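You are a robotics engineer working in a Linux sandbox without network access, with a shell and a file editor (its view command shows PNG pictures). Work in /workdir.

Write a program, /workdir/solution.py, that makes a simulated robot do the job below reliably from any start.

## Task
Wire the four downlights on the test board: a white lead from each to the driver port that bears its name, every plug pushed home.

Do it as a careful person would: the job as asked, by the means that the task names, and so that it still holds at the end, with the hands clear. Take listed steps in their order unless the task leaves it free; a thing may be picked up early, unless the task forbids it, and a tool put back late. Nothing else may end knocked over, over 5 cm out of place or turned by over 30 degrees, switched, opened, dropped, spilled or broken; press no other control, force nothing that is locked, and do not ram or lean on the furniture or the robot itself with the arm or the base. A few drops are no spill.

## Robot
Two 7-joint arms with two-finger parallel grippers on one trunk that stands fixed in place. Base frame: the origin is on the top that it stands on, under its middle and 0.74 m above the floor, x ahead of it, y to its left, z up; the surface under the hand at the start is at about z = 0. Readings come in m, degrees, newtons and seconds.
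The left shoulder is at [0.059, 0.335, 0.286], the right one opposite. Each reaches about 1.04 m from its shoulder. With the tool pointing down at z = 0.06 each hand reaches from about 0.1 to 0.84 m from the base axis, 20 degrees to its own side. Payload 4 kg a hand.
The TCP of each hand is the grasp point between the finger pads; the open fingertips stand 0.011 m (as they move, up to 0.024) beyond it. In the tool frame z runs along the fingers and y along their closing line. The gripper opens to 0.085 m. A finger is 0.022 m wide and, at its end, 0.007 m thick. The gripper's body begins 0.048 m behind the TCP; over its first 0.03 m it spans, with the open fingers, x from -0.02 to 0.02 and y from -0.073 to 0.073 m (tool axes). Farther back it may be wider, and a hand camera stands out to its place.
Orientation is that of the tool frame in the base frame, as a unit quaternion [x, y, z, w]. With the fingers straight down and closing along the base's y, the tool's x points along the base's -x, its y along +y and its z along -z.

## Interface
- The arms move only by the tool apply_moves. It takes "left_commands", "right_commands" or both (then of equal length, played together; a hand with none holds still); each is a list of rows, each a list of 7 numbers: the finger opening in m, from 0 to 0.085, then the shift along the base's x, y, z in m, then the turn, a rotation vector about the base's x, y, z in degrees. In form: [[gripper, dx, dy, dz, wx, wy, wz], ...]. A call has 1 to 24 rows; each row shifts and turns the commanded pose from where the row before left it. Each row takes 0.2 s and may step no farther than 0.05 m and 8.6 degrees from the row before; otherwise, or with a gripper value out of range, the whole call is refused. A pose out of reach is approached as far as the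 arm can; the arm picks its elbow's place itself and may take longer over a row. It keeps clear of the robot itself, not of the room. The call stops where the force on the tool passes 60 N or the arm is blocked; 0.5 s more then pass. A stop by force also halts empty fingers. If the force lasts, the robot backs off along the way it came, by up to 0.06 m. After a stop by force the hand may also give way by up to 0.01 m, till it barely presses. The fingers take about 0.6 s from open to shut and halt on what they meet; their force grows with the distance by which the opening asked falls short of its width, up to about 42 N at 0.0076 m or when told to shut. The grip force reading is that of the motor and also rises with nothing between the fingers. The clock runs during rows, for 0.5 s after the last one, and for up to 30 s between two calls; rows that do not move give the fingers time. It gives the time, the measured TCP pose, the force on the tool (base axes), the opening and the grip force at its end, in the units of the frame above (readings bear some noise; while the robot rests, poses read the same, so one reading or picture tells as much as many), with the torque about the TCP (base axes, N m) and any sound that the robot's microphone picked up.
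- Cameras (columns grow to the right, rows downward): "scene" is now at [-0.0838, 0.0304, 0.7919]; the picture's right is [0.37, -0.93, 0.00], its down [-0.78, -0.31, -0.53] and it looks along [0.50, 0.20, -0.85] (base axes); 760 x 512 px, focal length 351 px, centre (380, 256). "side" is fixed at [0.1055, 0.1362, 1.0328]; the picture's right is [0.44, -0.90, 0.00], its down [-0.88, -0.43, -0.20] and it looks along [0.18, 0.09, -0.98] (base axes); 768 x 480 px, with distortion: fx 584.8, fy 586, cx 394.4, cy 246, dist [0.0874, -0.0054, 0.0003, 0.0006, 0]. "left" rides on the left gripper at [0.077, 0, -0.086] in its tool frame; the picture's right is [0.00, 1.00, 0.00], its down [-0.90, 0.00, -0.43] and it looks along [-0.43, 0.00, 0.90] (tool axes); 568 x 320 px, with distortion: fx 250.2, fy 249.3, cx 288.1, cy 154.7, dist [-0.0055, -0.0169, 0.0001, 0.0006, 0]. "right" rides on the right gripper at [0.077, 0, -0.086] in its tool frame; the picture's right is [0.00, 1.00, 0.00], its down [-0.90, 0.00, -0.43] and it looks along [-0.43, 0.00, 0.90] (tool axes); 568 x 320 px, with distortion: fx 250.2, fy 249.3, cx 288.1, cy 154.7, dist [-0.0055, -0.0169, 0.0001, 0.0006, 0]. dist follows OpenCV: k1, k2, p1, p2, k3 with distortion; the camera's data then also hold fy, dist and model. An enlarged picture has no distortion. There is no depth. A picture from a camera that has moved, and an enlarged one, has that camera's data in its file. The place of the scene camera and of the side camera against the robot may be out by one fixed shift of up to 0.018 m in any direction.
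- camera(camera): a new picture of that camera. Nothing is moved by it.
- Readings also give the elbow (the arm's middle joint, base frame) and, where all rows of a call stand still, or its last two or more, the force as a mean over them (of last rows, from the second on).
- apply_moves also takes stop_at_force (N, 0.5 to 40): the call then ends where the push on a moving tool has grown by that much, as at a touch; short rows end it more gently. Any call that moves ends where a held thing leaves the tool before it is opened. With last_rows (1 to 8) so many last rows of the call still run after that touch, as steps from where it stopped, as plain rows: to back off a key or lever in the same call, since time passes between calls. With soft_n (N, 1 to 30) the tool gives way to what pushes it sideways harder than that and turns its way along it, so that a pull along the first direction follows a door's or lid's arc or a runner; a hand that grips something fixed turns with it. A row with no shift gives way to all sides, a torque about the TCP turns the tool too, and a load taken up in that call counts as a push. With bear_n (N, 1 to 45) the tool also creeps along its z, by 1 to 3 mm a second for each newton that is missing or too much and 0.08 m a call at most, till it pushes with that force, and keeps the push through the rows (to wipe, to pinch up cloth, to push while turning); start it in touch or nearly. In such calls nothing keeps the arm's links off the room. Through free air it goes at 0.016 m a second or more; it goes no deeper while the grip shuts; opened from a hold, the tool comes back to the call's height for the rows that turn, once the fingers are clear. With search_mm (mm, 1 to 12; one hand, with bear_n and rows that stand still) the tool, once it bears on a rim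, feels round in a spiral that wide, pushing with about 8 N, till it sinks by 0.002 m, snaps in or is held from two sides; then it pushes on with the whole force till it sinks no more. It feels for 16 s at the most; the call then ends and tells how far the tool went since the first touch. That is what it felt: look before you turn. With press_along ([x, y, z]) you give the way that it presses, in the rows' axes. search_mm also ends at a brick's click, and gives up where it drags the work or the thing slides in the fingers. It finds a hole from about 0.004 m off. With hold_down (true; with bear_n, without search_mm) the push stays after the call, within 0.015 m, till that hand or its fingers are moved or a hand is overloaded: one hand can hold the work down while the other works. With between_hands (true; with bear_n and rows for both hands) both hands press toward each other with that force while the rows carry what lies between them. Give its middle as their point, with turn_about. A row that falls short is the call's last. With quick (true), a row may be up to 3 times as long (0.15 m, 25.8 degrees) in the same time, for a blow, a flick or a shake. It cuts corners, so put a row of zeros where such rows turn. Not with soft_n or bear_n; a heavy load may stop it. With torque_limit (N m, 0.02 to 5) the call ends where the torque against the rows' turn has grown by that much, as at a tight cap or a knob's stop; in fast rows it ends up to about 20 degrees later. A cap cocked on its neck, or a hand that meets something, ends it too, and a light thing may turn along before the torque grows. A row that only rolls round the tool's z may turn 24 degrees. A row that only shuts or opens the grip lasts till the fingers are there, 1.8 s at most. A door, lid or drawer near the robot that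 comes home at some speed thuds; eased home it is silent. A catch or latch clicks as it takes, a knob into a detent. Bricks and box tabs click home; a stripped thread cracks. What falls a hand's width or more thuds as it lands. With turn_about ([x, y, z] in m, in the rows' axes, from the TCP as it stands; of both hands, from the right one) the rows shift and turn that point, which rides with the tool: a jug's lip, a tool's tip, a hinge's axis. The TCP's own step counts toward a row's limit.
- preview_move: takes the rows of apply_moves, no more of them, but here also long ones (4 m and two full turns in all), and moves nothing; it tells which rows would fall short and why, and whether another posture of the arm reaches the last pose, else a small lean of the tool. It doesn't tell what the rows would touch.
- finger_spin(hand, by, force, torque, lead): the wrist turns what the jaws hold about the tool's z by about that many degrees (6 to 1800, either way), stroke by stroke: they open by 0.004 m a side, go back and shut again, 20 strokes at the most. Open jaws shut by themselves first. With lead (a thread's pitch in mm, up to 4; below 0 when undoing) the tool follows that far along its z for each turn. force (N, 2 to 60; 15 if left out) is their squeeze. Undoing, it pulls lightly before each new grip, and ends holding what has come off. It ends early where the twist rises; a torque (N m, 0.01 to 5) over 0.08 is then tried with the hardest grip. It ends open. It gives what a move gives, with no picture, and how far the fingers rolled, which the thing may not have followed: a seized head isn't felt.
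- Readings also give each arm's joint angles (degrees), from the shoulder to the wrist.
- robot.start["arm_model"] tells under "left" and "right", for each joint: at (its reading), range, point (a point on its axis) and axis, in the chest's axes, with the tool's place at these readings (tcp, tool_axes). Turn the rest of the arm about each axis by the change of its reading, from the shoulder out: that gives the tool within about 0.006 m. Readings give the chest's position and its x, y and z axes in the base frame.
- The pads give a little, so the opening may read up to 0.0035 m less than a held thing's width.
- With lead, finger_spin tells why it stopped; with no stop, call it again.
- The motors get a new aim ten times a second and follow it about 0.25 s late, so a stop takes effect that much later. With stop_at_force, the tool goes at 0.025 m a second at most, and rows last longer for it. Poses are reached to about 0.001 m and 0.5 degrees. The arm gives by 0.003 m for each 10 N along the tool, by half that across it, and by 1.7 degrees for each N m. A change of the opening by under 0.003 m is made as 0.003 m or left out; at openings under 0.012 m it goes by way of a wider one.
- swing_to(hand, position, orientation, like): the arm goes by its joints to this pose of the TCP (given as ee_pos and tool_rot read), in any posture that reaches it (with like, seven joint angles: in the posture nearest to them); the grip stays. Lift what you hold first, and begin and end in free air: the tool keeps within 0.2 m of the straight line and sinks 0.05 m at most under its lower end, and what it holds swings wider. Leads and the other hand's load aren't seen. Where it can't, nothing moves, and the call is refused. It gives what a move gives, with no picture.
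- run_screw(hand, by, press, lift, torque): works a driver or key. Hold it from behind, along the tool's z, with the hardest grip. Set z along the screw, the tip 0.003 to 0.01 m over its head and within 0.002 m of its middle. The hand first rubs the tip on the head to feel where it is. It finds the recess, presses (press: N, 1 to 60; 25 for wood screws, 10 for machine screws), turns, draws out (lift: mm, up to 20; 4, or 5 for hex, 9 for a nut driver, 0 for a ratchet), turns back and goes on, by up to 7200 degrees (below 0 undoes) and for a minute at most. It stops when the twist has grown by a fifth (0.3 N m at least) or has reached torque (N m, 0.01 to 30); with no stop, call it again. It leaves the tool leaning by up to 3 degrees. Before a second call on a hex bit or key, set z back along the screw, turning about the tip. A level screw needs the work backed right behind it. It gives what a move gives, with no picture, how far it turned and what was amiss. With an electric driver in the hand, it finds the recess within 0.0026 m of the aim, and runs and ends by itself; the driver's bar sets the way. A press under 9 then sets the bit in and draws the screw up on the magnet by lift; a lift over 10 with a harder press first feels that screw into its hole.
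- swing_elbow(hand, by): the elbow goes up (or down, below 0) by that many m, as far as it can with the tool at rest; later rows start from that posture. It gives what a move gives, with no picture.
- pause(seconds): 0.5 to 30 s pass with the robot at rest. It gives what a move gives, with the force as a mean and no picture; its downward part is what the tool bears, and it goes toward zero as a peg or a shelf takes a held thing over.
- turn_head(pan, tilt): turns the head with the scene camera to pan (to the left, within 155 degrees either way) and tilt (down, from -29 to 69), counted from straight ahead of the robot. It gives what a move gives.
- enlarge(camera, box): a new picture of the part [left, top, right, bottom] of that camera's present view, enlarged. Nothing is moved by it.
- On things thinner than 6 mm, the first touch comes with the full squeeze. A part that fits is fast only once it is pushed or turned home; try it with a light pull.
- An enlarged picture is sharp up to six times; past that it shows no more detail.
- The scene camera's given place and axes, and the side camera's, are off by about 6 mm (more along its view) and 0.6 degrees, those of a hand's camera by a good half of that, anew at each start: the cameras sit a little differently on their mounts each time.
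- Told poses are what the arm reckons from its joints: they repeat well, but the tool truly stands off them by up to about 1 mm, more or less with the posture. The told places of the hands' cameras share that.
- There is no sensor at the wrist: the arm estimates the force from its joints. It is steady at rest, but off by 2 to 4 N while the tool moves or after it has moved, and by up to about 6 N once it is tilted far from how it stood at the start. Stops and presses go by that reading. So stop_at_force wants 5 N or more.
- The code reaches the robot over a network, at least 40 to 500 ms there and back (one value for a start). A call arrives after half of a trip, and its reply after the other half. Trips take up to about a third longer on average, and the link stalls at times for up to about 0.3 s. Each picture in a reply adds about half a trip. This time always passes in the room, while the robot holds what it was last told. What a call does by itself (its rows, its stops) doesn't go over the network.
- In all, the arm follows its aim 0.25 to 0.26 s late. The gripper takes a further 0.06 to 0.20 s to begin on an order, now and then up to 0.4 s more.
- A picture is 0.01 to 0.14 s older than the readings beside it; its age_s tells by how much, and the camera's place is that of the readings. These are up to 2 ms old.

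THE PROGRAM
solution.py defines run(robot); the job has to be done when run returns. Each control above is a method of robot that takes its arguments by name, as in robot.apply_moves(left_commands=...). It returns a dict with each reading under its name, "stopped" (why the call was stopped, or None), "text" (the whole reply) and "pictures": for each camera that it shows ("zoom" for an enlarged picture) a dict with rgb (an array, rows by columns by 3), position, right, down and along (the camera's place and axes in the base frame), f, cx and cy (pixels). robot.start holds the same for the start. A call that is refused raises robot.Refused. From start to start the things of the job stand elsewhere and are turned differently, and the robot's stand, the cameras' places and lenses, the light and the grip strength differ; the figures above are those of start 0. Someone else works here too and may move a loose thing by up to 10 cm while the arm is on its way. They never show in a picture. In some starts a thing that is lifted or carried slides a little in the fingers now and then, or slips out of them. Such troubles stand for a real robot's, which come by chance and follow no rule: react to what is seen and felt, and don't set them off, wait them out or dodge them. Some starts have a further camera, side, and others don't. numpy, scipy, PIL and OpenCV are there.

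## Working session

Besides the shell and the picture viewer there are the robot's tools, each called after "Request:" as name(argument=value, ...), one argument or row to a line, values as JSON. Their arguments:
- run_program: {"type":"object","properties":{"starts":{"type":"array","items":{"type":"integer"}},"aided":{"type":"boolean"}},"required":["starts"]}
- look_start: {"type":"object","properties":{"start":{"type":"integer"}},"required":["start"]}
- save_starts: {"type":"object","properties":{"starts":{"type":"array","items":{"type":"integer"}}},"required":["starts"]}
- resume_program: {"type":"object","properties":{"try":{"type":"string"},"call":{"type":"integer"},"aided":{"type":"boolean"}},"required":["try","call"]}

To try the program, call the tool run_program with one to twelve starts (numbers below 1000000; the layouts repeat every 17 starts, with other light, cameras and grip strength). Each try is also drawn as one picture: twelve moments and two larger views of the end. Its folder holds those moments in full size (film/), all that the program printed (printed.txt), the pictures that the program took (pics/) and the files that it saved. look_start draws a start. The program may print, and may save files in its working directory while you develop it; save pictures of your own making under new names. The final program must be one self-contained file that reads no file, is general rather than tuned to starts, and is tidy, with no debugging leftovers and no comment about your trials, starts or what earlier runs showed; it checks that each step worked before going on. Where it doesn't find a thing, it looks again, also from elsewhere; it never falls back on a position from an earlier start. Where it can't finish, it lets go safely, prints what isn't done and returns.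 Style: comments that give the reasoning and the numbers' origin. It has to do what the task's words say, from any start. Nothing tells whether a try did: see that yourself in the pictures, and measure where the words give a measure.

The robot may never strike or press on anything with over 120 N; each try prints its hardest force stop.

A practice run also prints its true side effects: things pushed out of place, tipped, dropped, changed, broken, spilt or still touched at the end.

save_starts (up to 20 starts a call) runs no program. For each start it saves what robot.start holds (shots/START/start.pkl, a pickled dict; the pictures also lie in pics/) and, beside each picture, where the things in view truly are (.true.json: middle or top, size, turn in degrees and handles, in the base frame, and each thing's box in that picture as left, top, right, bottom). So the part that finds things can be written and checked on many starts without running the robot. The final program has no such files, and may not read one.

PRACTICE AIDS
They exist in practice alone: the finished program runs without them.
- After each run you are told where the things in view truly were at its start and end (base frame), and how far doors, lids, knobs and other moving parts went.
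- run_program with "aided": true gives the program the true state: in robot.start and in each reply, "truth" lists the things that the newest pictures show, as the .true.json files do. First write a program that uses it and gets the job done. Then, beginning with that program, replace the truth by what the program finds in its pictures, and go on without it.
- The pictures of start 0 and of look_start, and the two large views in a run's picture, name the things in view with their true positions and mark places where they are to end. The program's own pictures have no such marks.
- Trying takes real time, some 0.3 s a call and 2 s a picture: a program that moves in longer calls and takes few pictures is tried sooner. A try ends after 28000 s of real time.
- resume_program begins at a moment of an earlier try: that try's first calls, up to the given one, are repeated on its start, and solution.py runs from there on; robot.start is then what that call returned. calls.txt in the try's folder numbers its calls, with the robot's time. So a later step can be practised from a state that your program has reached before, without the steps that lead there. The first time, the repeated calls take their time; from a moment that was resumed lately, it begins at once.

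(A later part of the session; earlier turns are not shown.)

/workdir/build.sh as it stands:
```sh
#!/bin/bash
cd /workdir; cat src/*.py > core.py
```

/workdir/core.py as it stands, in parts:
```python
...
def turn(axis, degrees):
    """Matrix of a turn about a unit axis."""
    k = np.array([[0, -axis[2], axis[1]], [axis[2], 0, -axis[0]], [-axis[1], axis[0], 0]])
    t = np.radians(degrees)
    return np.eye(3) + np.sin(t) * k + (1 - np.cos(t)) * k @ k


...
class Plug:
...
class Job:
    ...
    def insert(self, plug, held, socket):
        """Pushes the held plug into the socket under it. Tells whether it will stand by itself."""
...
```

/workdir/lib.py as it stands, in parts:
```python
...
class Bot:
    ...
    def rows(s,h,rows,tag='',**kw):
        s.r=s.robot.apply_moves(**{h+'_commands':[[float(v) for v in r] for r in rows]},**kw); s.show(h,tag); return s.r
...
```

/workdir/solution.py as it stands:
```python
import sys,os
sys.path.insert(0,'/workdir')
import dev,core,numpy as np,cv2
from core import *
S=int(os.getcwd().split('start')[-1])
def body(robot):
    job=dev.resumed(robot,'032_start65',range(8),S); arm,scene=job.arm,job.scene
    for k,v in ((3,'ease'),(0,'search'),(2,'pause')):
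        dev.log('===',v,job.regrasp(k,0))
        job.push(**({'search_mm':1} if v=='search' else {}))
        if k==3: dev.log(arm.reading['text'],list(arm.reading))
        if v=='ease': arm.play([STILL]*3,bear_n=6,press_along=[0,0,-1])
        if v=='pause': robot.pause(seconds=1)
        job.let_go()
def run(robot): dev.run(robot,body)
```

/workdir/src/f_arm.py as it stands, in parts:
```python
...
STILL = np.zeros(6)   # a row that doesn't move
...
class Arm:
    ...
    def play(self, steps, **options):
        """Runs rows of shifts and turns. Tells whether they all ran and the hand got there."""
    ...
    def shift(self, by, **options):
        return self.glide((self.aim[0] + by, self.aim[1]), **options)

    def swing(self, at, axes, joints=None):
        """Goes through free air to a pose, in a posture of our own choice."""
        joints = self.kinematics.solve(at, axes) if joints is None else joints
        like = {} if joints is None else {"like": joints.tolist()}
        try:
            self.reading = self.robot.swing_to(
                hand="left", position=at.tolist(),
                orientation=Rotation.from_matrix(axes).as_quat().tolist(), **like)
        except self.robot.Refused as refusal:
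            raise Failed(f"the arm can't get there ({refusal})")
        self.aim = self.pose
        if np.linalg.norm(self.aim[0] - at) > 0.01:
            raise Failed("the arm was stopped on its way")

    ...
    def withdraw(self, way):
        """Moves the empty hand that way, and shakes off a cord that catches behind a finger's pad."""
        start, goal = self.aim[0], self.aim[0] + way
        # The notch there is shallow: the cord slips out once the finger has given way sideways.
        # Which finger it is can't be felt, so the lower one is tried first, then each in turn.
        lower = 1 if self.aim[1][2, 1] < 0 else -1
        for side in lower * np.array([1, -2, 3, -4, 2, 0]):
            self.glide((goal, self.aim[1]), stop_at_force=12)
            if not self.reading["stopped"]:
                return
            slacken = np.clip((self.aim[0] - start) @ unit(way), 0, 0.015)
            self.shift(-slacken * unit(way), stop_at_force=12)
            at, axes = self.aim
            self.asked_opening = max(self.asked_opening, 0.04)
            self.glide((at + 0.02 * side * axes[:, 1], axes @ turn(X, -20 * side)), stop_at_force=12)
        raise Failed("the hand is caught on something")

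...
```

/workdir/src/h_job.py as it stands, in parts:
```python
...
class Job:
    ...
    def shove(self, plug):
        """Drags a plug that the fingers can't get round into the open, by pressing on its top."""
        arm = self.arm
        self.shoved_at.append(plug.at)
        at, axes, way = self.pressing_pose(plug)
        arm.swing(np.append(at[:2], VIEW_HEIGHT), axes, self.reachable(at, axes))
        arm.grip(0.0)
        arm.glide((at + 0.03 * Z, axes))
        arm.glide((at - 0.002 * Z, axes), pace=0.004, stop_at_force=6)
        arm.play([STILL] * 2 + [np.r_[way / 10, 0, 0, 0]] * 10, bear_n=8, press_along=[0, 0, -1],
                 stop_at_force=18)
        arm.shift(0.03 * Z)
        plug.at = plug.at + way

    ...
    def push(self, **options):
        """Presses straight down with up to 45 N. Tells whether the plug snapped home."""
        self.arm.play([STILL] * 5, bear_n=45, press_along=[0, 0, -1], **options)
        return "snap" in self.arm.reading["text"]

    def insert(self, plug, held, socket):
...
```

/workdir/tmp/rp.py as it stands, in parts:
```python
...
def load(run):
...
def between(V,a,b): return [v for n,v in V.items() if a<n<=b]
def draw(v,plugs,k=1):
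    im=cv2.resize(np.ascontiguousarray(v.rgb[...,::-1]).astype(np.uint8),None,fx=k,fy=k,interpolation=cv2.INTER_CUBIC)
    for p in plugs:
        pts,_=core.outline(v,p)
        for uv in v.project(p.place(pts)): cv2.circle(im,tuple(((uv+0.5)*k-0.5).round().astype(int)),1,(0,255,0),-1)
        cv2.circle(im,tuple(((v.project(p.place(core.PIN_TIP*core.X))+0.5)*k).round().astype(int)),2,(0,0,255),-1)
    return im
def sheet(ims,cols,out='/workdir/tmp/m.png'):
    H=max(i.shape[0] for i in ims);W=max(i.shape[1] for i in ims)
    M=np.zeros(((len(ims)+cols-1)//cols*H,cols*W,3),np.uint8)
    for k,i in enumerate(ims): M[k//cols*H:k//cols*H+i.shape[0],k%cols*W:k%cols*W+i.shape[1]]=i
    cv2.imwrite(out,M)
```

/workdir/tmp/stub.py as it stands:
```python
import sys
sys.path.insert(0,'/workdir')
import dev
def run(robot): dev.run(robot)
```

```bash
cd /workdir; grep -v '^    !' runs/039_start65/log.txt | sed 's/q \[[^]]*\]//' | cut -c1-260
```

```text
      # 1 907.8 pause 0 {'seconds': 0.5} [0.1561, 0.3351, 0.328] F [-0.3, -0.3, 1.3] o 0.0851 
  board [0.2132 0.2605 0.0002] -0.02977779454104268 {0: 6, 1: 7, 2: 4, 3: 5, 6: 0, 7: 1, 4: 2, 5: 3} [ 0.     -0.0001 -0.0054 -0.0031 -0.0015 -0.0049]
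      # 2 911.0 apply 12  [0.2761, 0.5501, 0.1103] F [0.6, -0.2, 1.1] o 0.0244 
      # 3 914.0 apply 7 {'stop_at_force': 12} [0.2409, 0.5502, 0.0757] F [-0.5, -1.1, 1.1] o 0.0244 
      # 4 915.7 apply 2  [0.2411, 0.5502, 0.0748] F [-0.5, -1.7, 1.2] o 0.0133 
=== ease True
      # 5 917.5 apply 5 {'bear_n': 45, 'press_along': [0, 0, -1]} [0.2407, 0.5498, 0.0699] F [0.1, -1.8, 35.0] o 0.0129 
clock: 917.5
left_ee_pos: [0.2407, 0.5498, 0.0699]
left_tool_rot: [0.921, 0.002, -0.39, 0.001]
left_contact_force: [0.1, -1.8, 35.0]
left_mean force: [0.34, -1.98, 28.76]
left_wrist_torque: [-0.04, 0.05, 0.18]
left_opening: 0.0129
left_gripper_force: 32.0
left_joint angles: [-16.6, 49.5, 18.6, 104.6, 10.3, 67.4, 26.4]
left_elbow: [0.3661, 0.4282, 0.557]
right_ee_pos: [0.3996, -0.4497, 0.3494]
right_tool_rot: [0.0, 1.0, 0.001, 0.0]
right_contact_force: [0.4, 0.3, 0.6]
right_mean force: [0.45, 0.44, 0.67]
right_wrist_torque: [-0.13, 0.18, -0.04]
right_opening: 0.0851
right_gripper_force: 0.1
right_joint angles: [-75.9, 22.4, -80.1, 90.0, 22.1, 86.2, 175.1]
right_elbow: [0.0869, -0.4832, 0.677]
left joints allow a turn about the tool's z of: [210.0, -280.0]
chest position: [-0.0002, 0.0001, 0.2857]
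chest axes: [[1.0, 0.0, 0.0003], [0.0, 1.0, 0.0006], [-0.0003, -0.0006, 1.0]]
head pan, tilt: [32.0, 53.7] ['stopped', 'text', 'clock', 'left_ee_pos', 'left_tool_rot', 'left_contact_force', 'left_mean force', 'left_wrist_torque', 'left_opening', 'left_gripper_force', 'left_joint angles', 'left_elbow', 'right_ee_pos', 'right_tool_rot', '
      # 6 919.0 apply 3 {'bear_n': 6, 'press_along': [0, 0, -1]} [0.2404, 0.5498, 0.0701] F [-2.1, -2.1, 6.4] o 0.0129 
      # 7 920.8 apply 2  [0.2404, 0.5498, 0.07] F [-1.2, -0.7, 0.7] o 0.0248 
      # 8 923.4 apply 3 {'stop_at_force': 12} [0.2693, 0.5498, 0.096] F [-0.1, 0.5, 1.1] o 0.0248 
      # 9 930.3 apply 6 {'stop_at_force': 12} [0.269, 0.5503, 0.2422] F [0.2, -1.4, 2.3] o 0.0248 
      # 10 935.3 apply 21  [0.276, -0.03, 0.102] F [0.8, -1.0, 2.6] o 0.0248 
=== search False
      # 11 948.0 apply 5 {'bear_n': 45, 'press_along': [0, 0, -1], 'search_mm': 1} [0.2917, -0.029, 0.023] F [2.1, -0.7, 4.1] o 0.0248  the left tool went since the first touch: [0.0141, 0.0012, -0.0378]
      # 12 949.2 apply 2  [0.2917, -0.029, 0.023] F [2.1, -0.7, 3.9] o 0.0248 
      # 13 951.8 apply 3 {'stop_at_force': 12} [0.3234, -0.0289, 0.0461] F [0.0, -1.0, 1.2] o 0.0248 
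      # 14 960.9 apply 7 {'stop_at_force': 12} [0.3228, -0.0291, 0.2491] F [0.3, -0.3, 1.8] o 0.0248 
      # 15 965.4 apply 18  [0.2753, 0.4303, 0.1092] F [1.2, -1.0, 2.9] o 0.0248 
      # 16 968.4 apply 6 {'stop_at_force': 12} [0.2401, 0.4301, 0.074] F [0.8, 0.4, 2.3] o 0.0248 
      # 17 970.0 apply 2  [0.2401, 0.4303, 0.0744] F [-0.1, 0.6, 3.8] o 0.0133 
=== pause True
      # 18 971.9 apply 5 {'bear_n': 45, 'press_along': [0, 0, -1]} [0.2399, 0.43, 0.0671] F [1.2, -1.1, 33.1] o 0.0129 
      # 19 973.8 pause 0 {'seconds': 1} [0.2399, 0.43, 0.0671] F [1.2, -1.2, 33.0] o 0.0129 
      # 20 975.6 apply 2  [0.24, 0.43, 0.0671] F [-1.3, -0.3, 2.1] o 0.0248 
      # 21 978.2 apply 3 {'stop_at_force': 12} [0.2684, 0.4298, 0.0835] F [0.6, -2.0, 1.3] o 0.0248 
      # 22 985.9 apply 6 {'stop_at_force': 12} [0.2689, 0.4298, 0.25] F [1.5, -1.0, 0.9] o 0.0248 
real 88 calls 22
```

```bash
cd /workdir; python - <<'EOF'
def sub(path, old, new, count=1):
    s=open(path).read()
    assert s.count(old)>=1, (path, old)
    open(path,'w').write(s.replace(old,new,count))
F='src/f_arm.py'; H='src/h_job.py'
sub(F,'''            if not self.reading["stopped"]:
                return
''','''            if not self.reading["stopped"]:
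                self.aim = self.pose
                return
''')
sub(F,'''    def swing(self, at, axes, joints=None):
''','''    def press(self, force, steps, **options):
        """Bears down through those rows. Tells whether something snapped home."""
        self.play(steps, bear_n=force, press_along=[0, 0, -1], **options)
        self.aim = self.pose
        return "snap" in self.reading["text"]

    def swing(self, at, axes, joints=None):
''')
sub(H,'''        self.arm.play([STILL] * 5, bear_n=45, press_along=[0, 0, -1], **options)
        return "snap" in self.arm.reading["text"]
''','''        snapped = self.arm.press(45, [STILL] * 5, **options)
        # The arm gives 2 cm under that push, and would start its next move from as far down.
        return self.arm.press(6, [STILL] * 3) or snapped
''')
sub(H,'''        arm.play([STILL] * 2 + [np.r_[way / 10, 0, 0, 0]] * 10, bear_n=8, press_along=[0, 0, -1],
                 stop_at_force=18)
        arm.shift(0.03 * Z)
''','''        arm.press(8, [STILL] * 2 + [np.r_[way / 10, 0, 0, 0]] * 10, stop_at_force=18)
        arm.shift(0.02 * Z)
''')
EOF
./build.sh; cp tmp/stub.py solution.py; grep -E "^      # (65[0-4]|79[89]|80[0-2]) " runs/032_start72/log.txt | sed 's/q \[[^]]*\]//' | cut -c7-200; grep -h "passed its limit" runs/0[23]*/log.txt | grep '^      #' | grep bear_n | sed 's/q \[[^]]*\]//' | cut -c7-220; grep -c "^> shove" runs/0[23]*/log.txt | grep -v ':0'
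```

```text
# 650 1351.4 apply 2  [0.3303, 0.2565, 0.2099] F [-0.4, -1.7, -0.2] o 0.0 
# 651 1353.4 apply 5  [0.3302, 0.2561, 0.0707] F [-0.9, -2.2, -0.5] o 0.0 
# 652 1356.3 apply 9 {'stop_at_force': 6} [0.3301, 0.256, 0.0402] F [0.2, -0.7, 1.2] o 0.0  stopped in row 9 (left hand): the force on the tool changed by as much as was asked; the commanded pos
# 653 1358.1 apply 12 {'bear_n': 8, 'press_along': [0, 0, -1], 'stop_at_force': 18} [0.3297, 0.2564, 0.0386] F [0.8, -2.2, 0.3] o 0.0  stopped in row 4 (left hand): the force on the tool passed 
# 654 1359.5 apply 2  [0.3291, 0.2566, 0.0685] F [-0.5, -0.8, -1.4] o 0.0 
# 798 1621.9 apply 2  [0.3831, 0.3375, 0.21] F [-1.0, -2.6, 0.3] o 0.0 
# 799 1623.9 apply 5  [0.383, 0.3386, 0.0712] F [-0.3, -1.7, 0.4] o 0.0 
# 800 1626.8 apply 9 {'stop_at_force': 6} [0.3825, 0.3391, 0.0419] F [-0.5, -1.7, 1.3] o 0.0  stopped in row 9 (left hand): the force on the tool changed by as much as was asked; the commanded p
# 801 1630.0 apply 12 {'bear_n': 8, 'press_along': [0, 0, -1], 'stop_at_force': 18} [0.3702, 0.3178, 0.038] F [-0.8, -0.8, 1.1] o 0.0  stopped in row 12 (left hand): the force on the tool passed
# 802 1631.4 apply 2  [0.3713, 0.3184, 0.0678] F [1.3, -2.9, -0.9] o 0.0 
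# 113 800.0 apply 12 {'bear_n': 8, 'press_along': [0, 0, -1]} [0.2809, 0.0904, 0.0371] F [-0.2, -2.3, -1.0] o 0.0  stopped in row 6 (left hand): the force on the tool passed its limit at 60 N (the readings are from
# 84 762.4 apply 12 {'bear_n': 8, 'press_along': [0, 0, -1], 'stop_at_force': 18} [0.2902, 0.0893, 0.0375] F [-1.7, -1.8, -2.2] o 0.0  stopped in row 9 (left hand): the force on the tool passed its limit at 60 N (t
# 653 1358.1 apply 12 {'bear_n': 8, 'press_along': [0, 0, -1], 'stop_at_force': 18} [0.3297, 0.2564, 0.0386] F [0.8, -2.2, 0.3] o 0.0  stopped in row 4 (left hand): the force on the tool passed its limit at 60 N (t
# 801 1630.0 apply 12 {'bear_n': 8, 'press_along': [0, 0, -1], 'stop_at_force': 18} [0.3702, 0.3178, 0.038] F [-0.8, -0.8, 1.1] o 0.0  stopped in row 12 (left hand): the force on the tool passed its limit at 60 N (
runs/022_start43/log.txt:1
runs/028_start51/log.txt:1
runs/028_start52/log.txt:1
runs/028_start55/log.txt:43
runs/028_start60/log.txt:1
runs/030_start55/log.txt:4
runs/031_start55/log.txt:4
runs/032_start34/log.txt:2
runs/032_start62/log.txt:3
runs/032_start65/log.txt:1
runs/032_start66/log.txt:8
runs/032_start72/log.txt:9
```

Request:
run_program(
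  starts=[73,74,75,76,77,78,79,80,81,82,83,84],
  aided=true,
)

```text
start 73: the program ran to its end; ended at 895 s after 479 calls; force stops 0; side effects: none; picture: runs/040_start73/film.png
truly, at the start (base frame, m): light lead middle [0.417, 0.301, 0.003]; lead plug middle [0.409, 0.045, 0.007], turned 39.0 degrees; lead plug middle [0.425, 0.557, 0.007], turned 75.0 degrees; light lead middle [0.34, 0.166, 0.003]; lead plug middle [0.368, -0.087, 0.007], turned -47.0 degrees; lead plug middle [0.302, 0.419, 0.007], turned 113.0 degrees; light lead middle [0.362, 0.256, 0.003]; lead plug middle [0.346, 0.0, 0.007], turned 85.0 degrees; lead plug middle [0.364, 0.512, 0.007], turned -171.0 degrees; light lead middle [0.321, 0.347, 0.003]; lead plug middle [0.303, 0.091, 0.007], turned -81.0 degrees; lead plug middle [0.338, 0.602, 0.007], turned -102.0 degrees
truly, at the end (base frame, m): light lead middle [0.238, 0.38, 0.083]; lead plug middle [0.214, 0.237, 0.059], turned 179.0 degrees; lead plug middle [0.231, 0.55, 0.055], turned 2.0 degrees; light lead middle [0.163, 0.136, 0.128]; lead plug middle [0.23, -0.03, 0.055], turned 178.0 degrees; lead plug middle [0.213, 0.283, 0.058], turned 2.0 degrees; light lead middle [0.248, 0.215, 0.06]; lead plug middle [0.23, 0.09, 0.055], turned 179.0 degrees; lead plug middle [0.213, 0.329, 0.058], turned 4.0 degrees; light lead middle [0.236, 0.3, 0.075]; lead plug middle [0.213, 0.191, 0.059], turned 179.0 degrees; lead plug middle [0.23, 0.429, 0.055], turned 5.0 degrees; drain trap middle [0.305, -0.405, 0.029], turned 0.0 degrees
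All four lights are wired.

start 74: the program ran to its end; ended at 1263 s after 680 calls; force stops 1, the hardest at 60 N; side effects: none; picture: runs/040_start74/film.png
truly, at the start (base frame, m): light lead middle [0.411, 0.34, 0.003]; lead plug middle [0.423, 0.085, 0.007], turned 29.0 degrees; lead plug middle [0.399, 0.596, 0.007], turned 32.0 degrees; light lead middle [0.397, 0.155, 0.003]; lead plug middle [0.414, -0.1, 0.007], turned -16.0 degrees; lead plug middle [0.364, 0.408, 0.007], turned 105.0 degrees; light lead middle [0.372, 0.266, 0.003]; lead plug middle [0.352, 0.011, 0.007], turned -28.0 degrees; lead plug middle [0.39, 0.52, 0.007], turned -110.0 degrees; light lead middle [0.322, 0.232, 0.003]; lead plug middle [0.318, -0.024, 0.007], turned 60.0 degrees; lead plug middle [0.325, 0.487, 0.007], turned 135.0 degrees
truly, at the end (base frame, m): light lead middle [0.237, 0.38, 0.074]; lead plug middle [0.213, 0.237, 0.058], turned -180.0 degrees; lead plug middle [0.23, 0.55, 0.055], turned 3.0 degrees; light lead middle [0.241, 0.141, 0.067]; lead plug middle [0.23, -0.03, 0.055], turned 178.0 degrees; lead plug middle [0.213, 0.283, 0.058], turned 0.0 degrees; light lead middle [0.253, 0.281, 0.055]; lead plug middle [0.213, 0.191, 0.058], turned 178.0 degrees; lead plug middle [0.23, 0.43, 0.055], turned 3.0 degrees; light lead middle [0.285, 0.234, 0.105]; lead plug middle [0.23, 0.09, 0.055], turned 179.0 degrees; lead plug middle [0.214, 0.329, 0.059], turned 1.0 degrees; drain trap middle [0.305, -0.405, 0.029], turned 0.0 degrees
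Trying again: a plug won't go home.
All four lights are wired.

start 75: the program ran to its end; ended at 1085 s after 475 calls; force stops 0; side effects: none; picture: runs/040_start75/film.png
truly, at the start (base frame, m): light lead middle [0.425, 0.212, 0.003]; lead plug middle [0.433, -0.044, 0.007], turned 43.0 degrees; lead plug middle [0.417, 0.468, 0.007], turned 78.0 degrees; light lead middle [0.378, 0.151, 0.003]; lead plug middle [0.379, -0.105, 0.007], turned 22.0 degrees; lead plug middle [0.378, 0.407, 0.007], turned 150.0 degrees; light lead middle [0.305, 0.353, 0.003]; lead plug middle [0.328, 0.099, 0.007], turned 61.0 degrees; lead plug middle [0.279, 0.607, 0.007], turned 150.0 degrees; light lead middle [0.302, 0.293, 0.003]; lead plug middle [0.315, 0.038, 0.007], turned 24.0 degrees; lead plug middle [0.3, 0.548, 0.007], turned -122.0 degrees
truly, at the end (base frame, m): light lead middle [0.222, 0.377, 0.089]; lead plug middle [0.213, 0.237, 0.058], turned 179.0 degrees; lead plug middle [0.23, 0.55, 0.054], turned 0.0 degrees; light lead middle [0.24, 0.129, 0.072]; lead plug middle [0.23, -0.03, 0.055], turned 180.0 degrees; lead plug middle [0.213, 0.283, 0.058], turned 0.0 degrees; light lead middle [0.248, 0.235, 0.059]; lead plug middle [0.23, 0.09, 0.055], turned 178.0 degrees; lead plug middle [0.213, 0.329, 0.059], turned 2.0 degrees; light lead middle [0.291, 0.286, 0.1]; lead plug middle [0.214, 0.191, 0.059], turned -180.0 degrees; lead plug middle [0.23, 0.43, 0.054], turned 0.0 degrees; drain trap middle [0.305, -0.405, 0.029], turned 0.0 degrees
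All four lights are wired.

start 76: the program ran to its end; ended at 801 s after 461 calls; force stops 0; side effects: none; picture: runs/040_start76/film.png
truly, at the start (base frame, m): light lead middle [0.439, 0.326, 0.003]; lead plug middle [0.442, 0.07, 0.007], turned 42.0 degrees; lead plug middle [0.435, 0.582, 0.007], turned 77.0 degrees; light lead middle [0.362, 0.133, 0.003]; lead plug middle [0.338, -0.121, 0.007], turned -16.0 degrees; lead plug middle [0.385, 0.388, 0.007], turned 144.0 degrees; light lead middle [0.35, 0.277, 0.004]; lead plug middle [0.403, 0.03, 0.007], turned 162.0 degrees; lead plug middle [0.348, 0.529, 0.007], turned 4.0 degrees; light lead middle [0.331, 0.21, 0.003]; lead plug middle [0.368, -0.043, 0.007], turned 99.0 degrees; lead plug middle [0.297, 0.463, 0.007], turned 164.0 degrees
truly, at the end (base frame, m): light lead middle [0.219, 0.375, 0.089]; lead plug middle [0.213, 0.237, 0.058], turned 180.0 degrees; lead plug middle [0.23, 0.55, 0.054], turned 1.0 degrees; light lead middle [0.219, 0.143, 0.091]; lead plug middle [0.23, -0.03, 0.055], turned 179.0 degrees; lead plug middle [0.213, 0.283, 0.058], turned 1.0 degrees; light lead middle [0.175, 0.282, 0.094]; lead plug middle [0.213, 0.191, 0.059], turned 179.0 degrees; lead plug middle [0.23, 0.43, 0.054], turned 0.0 degrees; light lead middle [0.147, 0.187, 0.121]; lead plug middle [0.23, 0.09, 0.055], turned 180.0 degrees; lead plug middle [0.212, 0.329, 0.059], turned 1.0 degrees; drain trap middle [0.305, -0.405, 0.029], turned 0.0 degrees
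All four lights are wired.

start 77: the program ran to its end; ended at 935 s after 511 calls; force stops 0; side effects: none; picture: runs/040_start77/film.png
truly, at the start (base frame, m): light lead middle [0.308, 0.15, 0.003]; lead plug middle [0.324, -0.104, 0.007], turned 104.0 degrees; lead plug middle [0.32, 0.402, 0.007], turned 136.0 degrees; light lead middle [0.392, 0.164, 0.003]; lead plug middle [0.408, -0.091, 0.007], turned 25.0 degrees; lead plug middle [0.376, 0.419, 0.007], turned 153.0 degrees; light lead middle [0.285, 0.368, 0.003]; lead plug middle [0.282, 0.113, 0.007], turned 24.0 degrees; lead plug middle [0.291, 0.624, 0.007], turned 128.0 degrees; light lead middle [0.327, 0.301, 0.003]; lead plug middle [0.288, 0.049, 0.007], turned 76.0 degrees; lead plug middle [0.346, 0.556, 0.007], turned -171.0 degrees
truly, at the end (base frame, m): light lead middle [0.284, 0.233, 0.112]; lead plug middle [0.23, 0.09, 0.054], turned 178.0 degrees; lead plug middle [0.213, 0.329, 0.058], turned 0.0 degrees; light lead middle [0.244, 0.134, 0.071]; lead plug middle [0.23, -0.03, 0.055], turned 178.0 degrees; lead plug middle [0.213, 0.283, 0.058], turned 2.0 degrees; light lead middle [0.269, 0.377, 0.107]; lead plug middle [0.213, 0.237, 0.059], turned -180.0 degrees; lead plug middle [0.23, 0.55, 0.055], turned 2.0 degrees; light lead middle [0.297, 0.306, 0.106]; lead plug middle [0.213, 0.191, 0.059], turned -178.0 degrees; lead plug middle [0.23, 0.43, 0.054], turned -2.0 degrees; drain trap middle [0.305, -0.405, 0.029], turned 0.0 degrees
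All four lights are wired.

start 78: the program ran to its end; ended at 914 s after 481 calls; force stops 0; side effects: none; picture: runs/040_start78/film.png
truly, at the start (base frame, m): light lead middle [0.406, 0.356, 0.003]; lead plug middle [0.413, 0.101, 0.007], turned 36.0 degrees; lead plug middle [0.398, 0.612, 0.007], turned 60.0 degrees; light lead middle [0.348, 0.101, 0.003]; lead plug middle [0.308, -0.151, 0.007], turned -79.0 degrees; lead plug middle [0.386, 0.354, 0.007], turned -45.0 degrees; light lead middle [0.373, 0.358, 0.003]; lead plug middle [0.378, 0.104, 0.007], turned 169.0 degrees; lead plug middle [0.365, 0.613, 0.007], turned 132.0 degrees; light lead middle [0.328, 0.21, 0.003]; lead plug middle [0.346, -0.044, 0.007], turned 102.0 degrees; lead plug middle [0.326, 0.466, 0.007], turned -164.0 degrees
truly, at the end (base frame, m): light lead middle [0.22, 0.376, 0.089]; lead plug middle [0.213, 0.237, 0.058], turned 179.0 degrees; lead plug middle [0.231, 0.55, 0.055], turned 2.0 degrees; light lead middle [0.217, 0.111, 0.072]; lead plug middle [0.23, -0.03, 0.054], turned 179.0 degrees; lead plug middle [0.213, 0.283, 0.058], turned 0.0 degrees; light lead middle [0.173, 0.28, 0.104]; lead plug middle [0.213, 0.191, 0.058], turned 179.0 degrees; lead plug middle [0.23, 0.43, 0.054], turned 1.0 degrees; light lead middle [0.146, 0.188, 0.122]; lead plug middle [0.23, 0.09, 0.054], turned 179.0 degrees; lead plug middle [0.213, 0.329, 0.058], turned -1.0 degrees; drain trap middle [0.305, -0.405, 0.029], turned 0.0 degrees
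All four lights are wired.

start 79: the program ran to its end; ended at 1061 s after 540 calls; force stops 0; side effects: none; picture: runs/040_start79/film.png
truly, at the start (base frame, m): light lead middle [0.423, 0.29, 0.003]; lead plug middle [0.416, 0.035, 0.007], turned 40.0 degrees; lead plug middle [0.429, 0.546, 0.007], turned 75.0 degrees; light lead middle [0.3, 0.161, 0.004]; lead plug middle [0.32, -0.093, 0.007], turned 22.0 degrees; lead plug middle [0.283, 0.414, 0.007], turned 97.0 degrees; light lead middle [0.296, 0.332, 0.003]; lead plug middle [0.277, 0.078, 0.007], turned 87.0 degrees; lead plug middle [0.317, 0.586, 0.007], turned -6.0 degrees; light lead middle [0.298, 0.234, 0.004]; lead plug middle [0.29, -0.02, 0.007], turned 167.0 degrees; lead plug middle [0.324, 0.488, 0.009], turned -5.0 degrees
truly, at the end (base frame, m): light lead middle [0.227, 0.378, 0.089]; lead plug middle [0.214, 0.237, 0.059], turned 179.0 degrees; lead plug middle [0.23, 0.55, 0.055], turned 0.0 degrees; light lead middle [0.164, 0.134, 0.13]; lead plug middle [0.23, -0.03, 0.055], turned 178.0 degrees; lead plug middle [0.214, 0.283, 0.059], turned 2.0 degrees; light lead middle [0.24, 0.284, 0.07]; lead plug middle [0.213, 0.191, 0.059], turned 178.0 degrees; lead plug middle [0.23, 0.43, 0.054], turned 2.0 degrees; light lead middle [0.233, 0.214, 0.051]; lead plug middle [0.23, 0.09, 0.055], turned -180.0 degrees; lead plug middle [0.213, 0.329, 0.058], turned 1.0 degrees; drain trap middle [0.305, -0.405, 0.029], turned 0.0 degrees
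All four lights are wired.

start 80: the program ran to its end; ended at 886 s after 537 calls; force stops 0; side effects: none; picture: runs/040_start80/film.png
truly, at the start (base frame, m): light lead middle [0.408, 0.406, 0.003]; lead plug middle [0.416, 0.15, 0.007], turned 43.0 degrees; lead plug middle [0.399, 0.662, 0.007], turned 78.0 degrees; light lead middle [0.345, 0.171, 0.003]; lead plug middle [0.319, -0.084, 0.007], turned 45.0 degrees; lead plug middle [0.374, 0.425, 0.007], turned 107.0 degrees; light lead middle [0.307, 0.404, 0.013]; lead plug middle [0.227, 0.173, 0.051], turned -126.0 degrees; lead plug middle [0.314, 0.655, 0.007], turned -34.0 degrees; light lead middle [0.324, 0.211, 0.003]; lead plug middle [0.373, -0.038, 0.007], turned 128.0 degrees; lead plug middle [0.293, 0.464, 0.007], turned 102.0 degrees
truly, at the end (base frame, m): light lead middle [0.21, 0.148, 0.117]; lead plug middle [0.231, -0.03, 0.055], turned 179.0 degrees; lead plug middle [0.214, 0.283, 0.059], turned 0.0 degrees; light lead middle [0.255, 0.289, 0.051]; lead plug middle [0.213, 0.191, 0.059], turned 180.0 degrees; lead plug middle [0.23, 0.43, 0.054], turned 1.0 degrees; light lead middle [0.213, 0.408, 0.103]; lead plug middle [0.213, 0.237, 0.059], turned -90.0 degrees; lead plug middle [0.231, 0.55, 0.055], turned -89.0 degrees; light lead middle [0.15, 0.188, 0.131]; lead plug middle [0.23, 0.09, 0.055], turned 180.0 degrees; lead plug middle [0.213, 0.329, 0.058], turned 1.0 degrees; drain trap middle [0.305, -0.405, 0.029], turned 0.0 degrees
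All four lights are wired.

start 81: the program ran to its end; ended at 955 s after 484 calls; force stops 0; side effects: none; picture: runs/040_start81/film.png
truly, at the start (base frame, m): light lead middle [0.418, 0.392, 0.003]; lead plug middle [0.424, 0.136, 0.007], turned 43.0 degrees; lead plug middle [0.411, 0.648, 0.007], turned 78.0 degrees; light lead middle [0.395, 0.168, 0.003]; lead plug middle [0.411, -0.087, 0.007], turned 25.0 degrees; lead plug middle [0.378, 0.423, 0.007], turned 153.0 degrees; light lead middle [0.338, 0.277, 0.004]; lead plug middle [0.333, 0.022, 0.007], turned 87.0 degrees; lead plug middle [0.334, 0.532, 0.007], turned 113.0 degrees; light lead middle [0.328, 0.213, 0.003]; lead plug middle [0.348, -0.041, 0.007], turned 115.0 degrees; lead plug middle [0.314, 0.467, 0.007], turned 119.0 degrees
truly, at the end (base frame, m): light lead middle [0.223, 0.378, 0.088]; lead plug middle [0.213, 0.237, 0.058], turned 179.0 degrees; lead plug middle [0.23, 0.55, 0.055], turned 1.0 degrees; light lead middle [0.153, 0.131, 0.096]; lead plug middle [0.23, -0.03, 0.055], turned 178.0 degrees; lead plug middle [0.213, 0.283, 0.058], turned 1.0 degrees; light lead middle [0.239, 0.288, 0.072]; lead plug middle [0.213, 0.191, 0.059], turned 179.0 degrees; lead plug middle [0.23, 0.43, 0.055], turned 3.0 degrees; light lead middle [0.234, 0.21, 0.066]; lead plug middle [0.23, 0.09, 0.054], turned 179.0 degrees; lead plug middle [0.213, 0.329, 0.059], turned 1.0 degrees; drain trap middle [0.305, -0.405, 0.029], turned 0.0 degrees
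All four lights are wired.

start 82: the program ran to its end; ended at 1127 s after 490 calls; force stops 0; side effects: none; picture: runs/040_start82/film.png
truly, at the start (base frame, m): light lead middle [0.431, 0.336, 0.003]; lead plug middle [0.43, 0.08, 0.007], turned 41.0 degrees; lead plug middle [0.432, 0.592, 0.007], turned 76.0 degrees; light lead middle [0.359, 0.154, 0.003]; lead plug middle [0.321, -0.099, 0.007], turned 23.0 degrees; lead plug middle [0.401, 0.405, 0.007], turned -98.0 degrees; light lead middle [0.295, 0.372, 0.007]; lead plug middle [0.359, 0.129, 0.007], turned 103.0 degrees; lead plug middle [0.286, 0.622, 0.007], turned -41.0 degrees; light lead middle [0.317, 0.332, 0.003]; lead plug middle [0.306, 0.082, 0.007], turned 174.0 degrees; lead plug middle [0.324, 0.579, 0.007], turned 57.0 degrees
truly, at the end (base frame, m): light lead middle [0.214, 0.372, 0.1]; lead plug middle [0.213, 0.237, 0.058], turned 180.0 degrees; lead plug middle [0.23, 0.55, 0.054], turned 1.0 degrees; light lead middle [0.219, 0.144, 0.089]; lead plug middle [0.23, -0.03, 0.055], turned 178.0 degrees; lead plug middle [0.214, 0.283, 0.059], turned 0.0 degrees; light lead middle [0.225, 0.24, 0.083]; lead plug middle [0.23, 0.09, 0.054], turned 179.0 degrees; lead plug middle [0.213, 0.329, 0.058], turned 1.0 degrees; light lead middle [0.234, 0.315, 0.057]; lead plug middle [0.213, 0.191, 0.059], turned -179.0 degrees; lead plug middle [0.23, 0.43, 0.054], turned 0.0 degrees; drain trap middle [0.305, -0.405, 0.029], turned 0.0 degrees
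All four lights are wired.

start 83: the program ran to its end; ended at 827 s after 459 calls; force stops 0; side effects: none; picture: runs/040_start83/film.png
truly, at the start (base frame, m): light lead middle [0.305, 0.402, 0.003]; lead plug middle [0.321, 0.147, 0.007], turned 65.0 degrees; lead plug middle [0.289, 0.657, 0.007], turned 86.0 degrees; light lead middle [0.393, 0.131, 0.003]; lead plug middle [0.401, -0.124, 0.007], turned 23.0 degrees; lead plug middle [0.386, 0.387, 0.007], turned 151.0 degrees; light lead middle [0.351, 0.271, 0.003]; lead plug middle [0.352, 0.015, 0.007], turned 12.0 degrees; lead plug middle [0.349, 0.527, 0.007], turned 172.0 degrees; light lead middle [0.335, 0.197, 0.003]; lead plug middle [0.339, -0.059, 0.007], turned -46.0 degrees; lead plug middle [0.33, 0.453, 0.007], turned -170.0 degrees
truly, at the end (base frame, m): light lead middle [0.29, 0.335, 0.106]; lead plug middle [0.213, 0.191, 0.058], turned 180.0 degrees; lead plug middle [0.231, 0.43, 0.055], turned 1.0 degrees; light lead middle [0.218, 0.109, 0.079]; lead plug middle [0.23, -0.03, 0.054], turned 179.0 degrees; lead plug middle [0.213, 0.283, 0.058], turned 1.0 degrees; light lead middle [0.201, 0.378, 0.107]; lead plug middle [0.213, 0.237, 0.058], turned 179.0 degrees; lead plug middle [0.231, 0.55, 0.055], turned 2.0 degrees; light lead middle [0.21, 0.191, 0.113]; lead plug middle [0.23, 0.09, 0.054], turned 180.0 degrees; lead plug middle [0.213, 0.329, 0.059], turned 1.0 degrees; drain trap middle [0.305, -0.405, 0.029], turned 0.0 degrees
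All four lights are wired.

start 84: the program ran to its end; ended at 1011 s after 495 calls; force stops 0; side effects: none; picture: runs/040_start84/film.png
truly, at the start (base frame, m): light lead middle [0.414, 0.251, 0.003]; lead plug middle [0.413, -0.004, 0.007], turned 41.0 degrees; lead plug middle [0.414, 0.507, 0.007], turned 76.0 degrees; light lead middle [0.38, 0.227, 0.003]; lead plug middle [0.379, -0.028, 0.007], turned 21.0 degrees; lead plug middle [0.38, 0.483, 0.007], turned 150.0 degrees; light lead middle [0.354, 0.354, 0.003]; lead plug middle [0.355, 0.098, 0.007], turned 21.0 degrees; lead plug middle [0.354, 0.609, 0.007], turned 159.0 degrees; light lead middle [0.296, 0.337, 0.003]; lead plug middle [0.295, 0.081, 0.007], turned 61.0 degrees; lead plug middle [0.297, 0.593, 0.007], turned 135.0 degrees
truly, at the end (base frame, m): light lead middle [0.248, 0.129, 0.065]; lead plug middle [0.23, -0.03, 0.055], turned 178.0 degrees; lead plug middle [0.214, 0.283, 0.059], turned 2.0 degrees; light lead middle [0.271, 0.245, 0.11]; lead plug middle [0.23, 0.09, 0.054], turned 175.0 degrees; lead plug middle [0.213, 0.329, 0.058], turned -3.0 degrees; light lead middle [0.276, 0.38, 0.114]; lead plug middle [0.213, 0.237, 0.058], turned 179.0 degrees; lead plug middle [0.23, 0.55, 0.054], turned 1.0 degrees; light lead middle [0.301, 0.309, 0.107]; lead plug middle [0.214, 0.191, 0.059], turned -179.0 degrees; lead plug middle [0.23, 0.43, 0.055], turned 0.0 degrees; drain trap middle [0.305, -0.405, 0.029], turned 0.0 degrees
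All four lights are wired.
```

```bash
cd /workdir; for s in 73 74 75 76 77 78 79 80 81 82 83 84; do echo == $s; python lg.py 040_start$s | cut -c1-430; done
```

```text
== 73
 PICK IN (0.332,0.468 h96) 2 @129 {135 went: [0.0014, 0.0004, -0.0039] z 0.0737} snap gap-0.7 |S16 *[5]0.277,0.414 h97
 mv (0.277,0.414 h97) (0.322,0.422 h90) @166 shove (0.277,0.414 h97) @166 {170 stopped in row 10: FORCE z 0.0367} |S12
 mv (0.354,0.484 h67) (0.352,0.472 h90) @233 t0 c1 LEAN IN (0.352,0.474 h90) 7 @247 {252 went: [0.0003, 0.0002, -0.0038] z 0.0776} snap gap-1.1 |S12
== 74
 mv (0.389,0.521 h91) (0.372,0.519 h90) @156 t0 c1 l-8 LEAN IN (0.372,0.522 h90) 2 @170 {175 went: [0.0028, -0.0001, -0.0043] z 0.0715} snap gap-0.9 |S24 *[7]0.352,0.029 h-82
 PICK btw1.9/err[-0.9, 0.8, 3.3] IN (0.380,0.014 h-21) G(t40 c1 l0 f0.001 u0.0005) 0 @273 snap gap-0.6 |S16 *[12]0.369,0.369 h66
 mv (0.390,0.180 h-57) (0.393,0.179 h-90) @387 t0 c1 LEAN IN (0.393,0.177 h-90) 5 @401 snap gap1.1 {420 stopped in row 3: the force on the tool passed its limit at 60 N (the readings are from after the stop) z 0.0795} gap1.5 reseat 5 @431 {432 pop z 0.1057} snap gap2.5 gap2.2 reseat 5 @462 {463 pop z 0.1073} snap gap2.5 gap2.2 reseat 5 @493 {494 pop z 0.106} snap gap1.5 gap1.4 reseat 5 @524 {525 pop z 0.1053} snap <FAILED secu
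 free_arm  @548 {557 stopped in row 6: FORCE z 0.1716} |S0 <pieces 0 [] @ 573> gap-0.9 gap-1.1 gap-0.3 gap-0.9 gap-2.0 gap1.7 gap1.4
 reseat 5 @612 {613 pop z 0.1059} snap gap-0.8 gap-0.9 gap-0.2 |S0 <pieces 0 [] @ 648> gap-0.4 gap-1.0 gap-0.8 gap-1.2 gap-1.8 gap-1.5 gap-1.0 gap-0.3 <real 2355 calls 680>
== 75
 mv (0.286,0.495 h91) (0.343,0.474 h90) @213 t0 c1 l16 LEAN IN (0.343,0.474 h90) 7 @227 {232 went: [0.0008, 0.0026, -0.0038] z 0.0779} snap gap0.1 |S12
 free_arm  @420 {429 stopped in row 8: FORCE z 0.1832} |S0 <pieces 0 [] @ 443> gap0.2 gap0.1 gap-0.5 gap-0.6 gap-0.2 gap-0.3 gap-0.4 gap-0.6 <real 2508 calls 475>
== 76
 mv (0.298,0.464 h98) (0.384,0.469 h90) @74 t-20 c1 LEAN IN (0.384,0.471 h90) 7 @88 HAND [ 0.2 -0.2 0.3] true-est [2.4 0.2 1. ] tilt 8 @ 91 {93 went: [0.005, 0.0012, -0.005]  z 0.0751} HAND [-0.1 -0. 0.1] true-est [ 1.6 -0. 1. ] tilt 18 @ 95 HAND [-0. -0. 0.1] true-est [1.8 0.4 1.1] tilt 18 @ 98 gap5.0 snap gap-0.4 |S16
 PICK IN (0.349,0.534 h86) 2 @188 HAND [1. 0. 0.1] true-est [-0. 0.3 1. ] tilt 7 @ 191 snap gap-1.2 |S16 *[9]0.393,0.048 h-63
== 77
 mv (0.281,0.112 h-90) (0.352,0.105 h-90) @74 shove (0.281,0.112 h-90) @74 {78 stopped in row 9: FORCE z 0.037} {79 stopped in row 7: FORCE z 0.0369} |S17 *[1]0.287,0.112 h-86
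 mv (0.285,0.138 h-92) (0.342,0.175 h-90) @331 t20 c1 l-16 LEAN btw8.4 IN (0.342,0.167 h-90) 5 @347 {352 went: [0.0007, 0.0018, -0.0036] z 0.0773} snap gap-0.4 |S12
 PICK IN (0.360,0.364 h66) 6 @426 {431 went: [0.0008, 0.0024, -0.0041] z 0.0777} snap gap-0.3 |S0 <pieces 22 [[0.1, 0.283, 0.067], [0.113, 0.372, 0.155]] @ 454>
== 78
TUG mv (0.378,0.104 h-97) (0.373,0.029 h-90) @156 t-20 c1 |S17 *[?]0.366,0.541 h90 P[(3, 0.511), (4, 0.512)] |S12
 PICK IN (0.398,0.613 h92) 3 @371 {377 went: [0.0026, -0.0003, -0.0037] z 0.0734} snap gap-1.1 |S16 *[13]0.386,0.177 h-58
== 79
 mv (0.277,0.078 h-93) (0.354,0.077 h-90) @74 shove (0.277,0.078 h-93) @74 {78 stopped in row 10: FORCE z 0.0378} |S17 *[1]0.278,0.077 h-94
 mv (0.290,-0.022 h-91) (0.354,-0.023 h-90) @104 t-20 c1 l-16 LEAN btw5.5 IN (0.354,-0.029 h-90) 1 @120 {125 went: [0.0, 0.0006, -0.0025] z 0.0744} snap gap-0.3 |S20 *[6]0.327,0.466 h74
 mv (0.277,0.060 h-91) (0.354,0.057 h-90) @258 shove (0.277,0.060 h-91) @258 |S16 *[12]0.291,0.049 h-90
== 80
 x x x x x x x x x x |S96 *[?]0.320,-0.084 h-92 *[?]0.373,-0.038 h-78 *[?]0.416,0.151 h-88 *[?]0.227,0.173,0.050 h-126 *[?]0.376,0.426 h84 *[?]0.294,0.465 h99 *[?]0.314,0.656 h92 *[?]0.400,0.663 h92
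== 81
 mv (0.313,0.466 h90) (0.373,0.502 h90) @74 t0 c1 LEAN IN (0.373,0.503 h90) 7 @88 HAND [ 1.9 -0.6 0.1] true-est [1.9 1. 0.8] tilt 8 @ 91 {93 went: [0.0058, 0.001, -0.0053]  z 0.0768} HAND [-0.1 -0.1 0. ] true-est [1.7 0.9 0.7] tilt 18 @ 95 HAND [-0.3 -0.1 0.1] true-est [1.4 1. 0.5] tilt 18 @ 98 gap6.5 snap gap-0.5 |S16 *[0]0.346,-0.006 h-89
 mv (0.334,0.524 h78) (0.363,0.532 h90) @194 t0 c1 LEAN IN (0.363,0.533 h90) 2 @208 {213 went: [0.0018, 0.0035, -0.0039] z 0.0741} snap gap-0.5 |S16
== 82
 x |S48 *[?]0.322,-0.100 h-98 *[?]0.431,0.079 h-91 *[?]0.307,0.081 h-84 *[?]0.360,0.128 h-77 *[?]0.402,0.405 h82 *[?]0.325,0.579 h105 *[?]0.433,0.592 h90 *[?]0.287,0.622 h80
 mv (0.307,0.081 h-84) (0.374,0.050 h-90) @78 t0 c1 LEAN IN (0.374,0.049 h-90) 4 @92 {97 went: [0.0019, -0.0007, -0.0038] z 0.0758} snap gap-0.9 |S16 *[2]0.324,0.562 h88
 mv (0.279,0.494 h92 p12) (0.344,0.480 h90) @222 shove (0.279,0.494 h92 p12) @222 {226 stopped in row 9: FORCE z 0.0385} |S17
== 83
== 84
 free_arm  @414 {422 stopped in row 4: FORCE z 0.1626} |S0 <pieces 7 [[0.105, 0.285, 0.1], [0.094, 0.277, 0.082]] @ 438>
```

```bash
cd /workdir; grep "  gap 5" runs/040_start74/log.txt; grep -E "^      # (41[0-9]|42[0-4]) " runs/040_start74/log.txt | sed 's/q \[[^]]*\]//' | cut -c7-190; python - <<'EOF'
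import sys; sys.path.insert(0,'/workdir/tmp')
from rp import *
import re
V,b=load('040_start74')
ns=[int(m) for m in re.findall(r'  gap 5 .* @ (\d+)',open('runs/040_start74/log.txt').read())]
print(ns)
ims=[]
home=core.Plug(b.sockets[5]+core.HALF_LENGTH*core.Z,b.axes@core.turn(core.Y,90))
for n in ns[:1]+ns[2:3]+ns[-1:]:
    for v in between(V,0,n)[-2:]:
        im=draw(v,[home]); cv2.putText(im,str(v.n),(3,14),0,0.5,(0,255,255),1); ims.append(im)
sheet(ims,2)
EOF
```

```text
  gap 5 1.1 true-est [1.1 1.4 1.6] tilt 4 @ 416
  gap 5 1.5 true-est [1.1 1.4 2.6] tilt 4 @ 428
  gap 5 2.5 true-est [1.1 0.4 3.6] tilt 4 @ 447
  gap 5 2.2 true-est [1.1 0.4 2.6] tilt 3 @ 459
  gap 5 2.5 true-est [1.1 0.4 3.6] tilt 3 @ 478
  gap 5 2.2 true-est [1.1 0.4 3.6] tilt 3 @ 490
  gap 5 1.5 true-est [1.1 1.4 2.6] tilt 4 @ 509
  gap 5 1.4 true-est [1.1 1.4 2.6] tilt 3 @ 521
  gap 5 1.7 true-est [1.1 1.4 2.6] tilt 4 @ 597
  gap 5 1.4 true-est [1.1 1.4 2.6] tilt 4 @ 609
  gap 5 -0.8 true-est [ 0.1  0.4 -0.4] tilt 0 @ 628
  gap 5 -1.5 true-est [ 0.1  0.4 -0.4] tilt 0 @ 672
# 410 709.0 apply 2  [0.2365, 0.2381, 0.0716] F [-0.2, 0.4, 1.8] o 0.0248 
# 411 711.4 apply 3 {'stop_at_force': 12} [0.268, 0.2381, 0.0948] F [-0.1, -0.3, 2.2] o 0.0248 
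# 412 718.3 apply 6 {'stop_at_force': 12} [0.2684, 0.2382, 0.2496] F [0.6, -0.9, 0.9] o 0.0248 
# 413 720.9 apply 10  [0.2782, 0.3153, 0.2097] F [0.4, -0.5, 0.9] o 0.0853 
# 415 723.3 apply 9  [0.3155, 0.2366, 0.2101] F [0.9, -0.3, 0.9] o 0.0853 
# 417 725.6 apply 7  [0.2589, 0.2369, 0.1153] F [0.7, 0.6, 2.6] o 0.0252 
# 418 728.4 apply 7 {'stop_at_force': 12} [0.2232, 0.2375, 0.0805] F [1.3, 1.1, 1.1] o 0.0252 
# 419 729.5 apply 2  [0.2233, 0.2375, 0.0806] F [1.4, 1.1, 1.2] o 0.0127 
# 420 730.6 apply 5 {'bear_n': 45, 'press_along': [0, 0, -1]} [0.2232, 0.2375, 0.0795] F [0.2, 0.3, 3.1] o 0.0132  stopped in row 3 (left hand): the force on the tool passed its limit 
# 421 731.8 apply 3 {'bear_n': 6, 'press_along': [0, 0, -1]} [0.2232, 0.2375, 0.0795] F [0.3, 0.2, 5.5] o 0.0132 
# 422 733.1 apply 2  [0.2232, 0.2375, 0.0784] F [1.1, -0.5, 2.4] o 0.0248 
# 423 735.5 apply 3 {'stop_at_force': 12} [0.2512, 0.2377, 0.1062] F [1.3, 0.2, 0.5] o 0.0248 
# 424 742.0 apply 6 {'stop_at_force': 12} [0.2518, 0.2376, 0.2499] F [-0.3, -0.1, 0.2] o 0.0248 
[416, 428, 447, 459, 478, 490, 509, 521, 597, 609, 628, 672]
```

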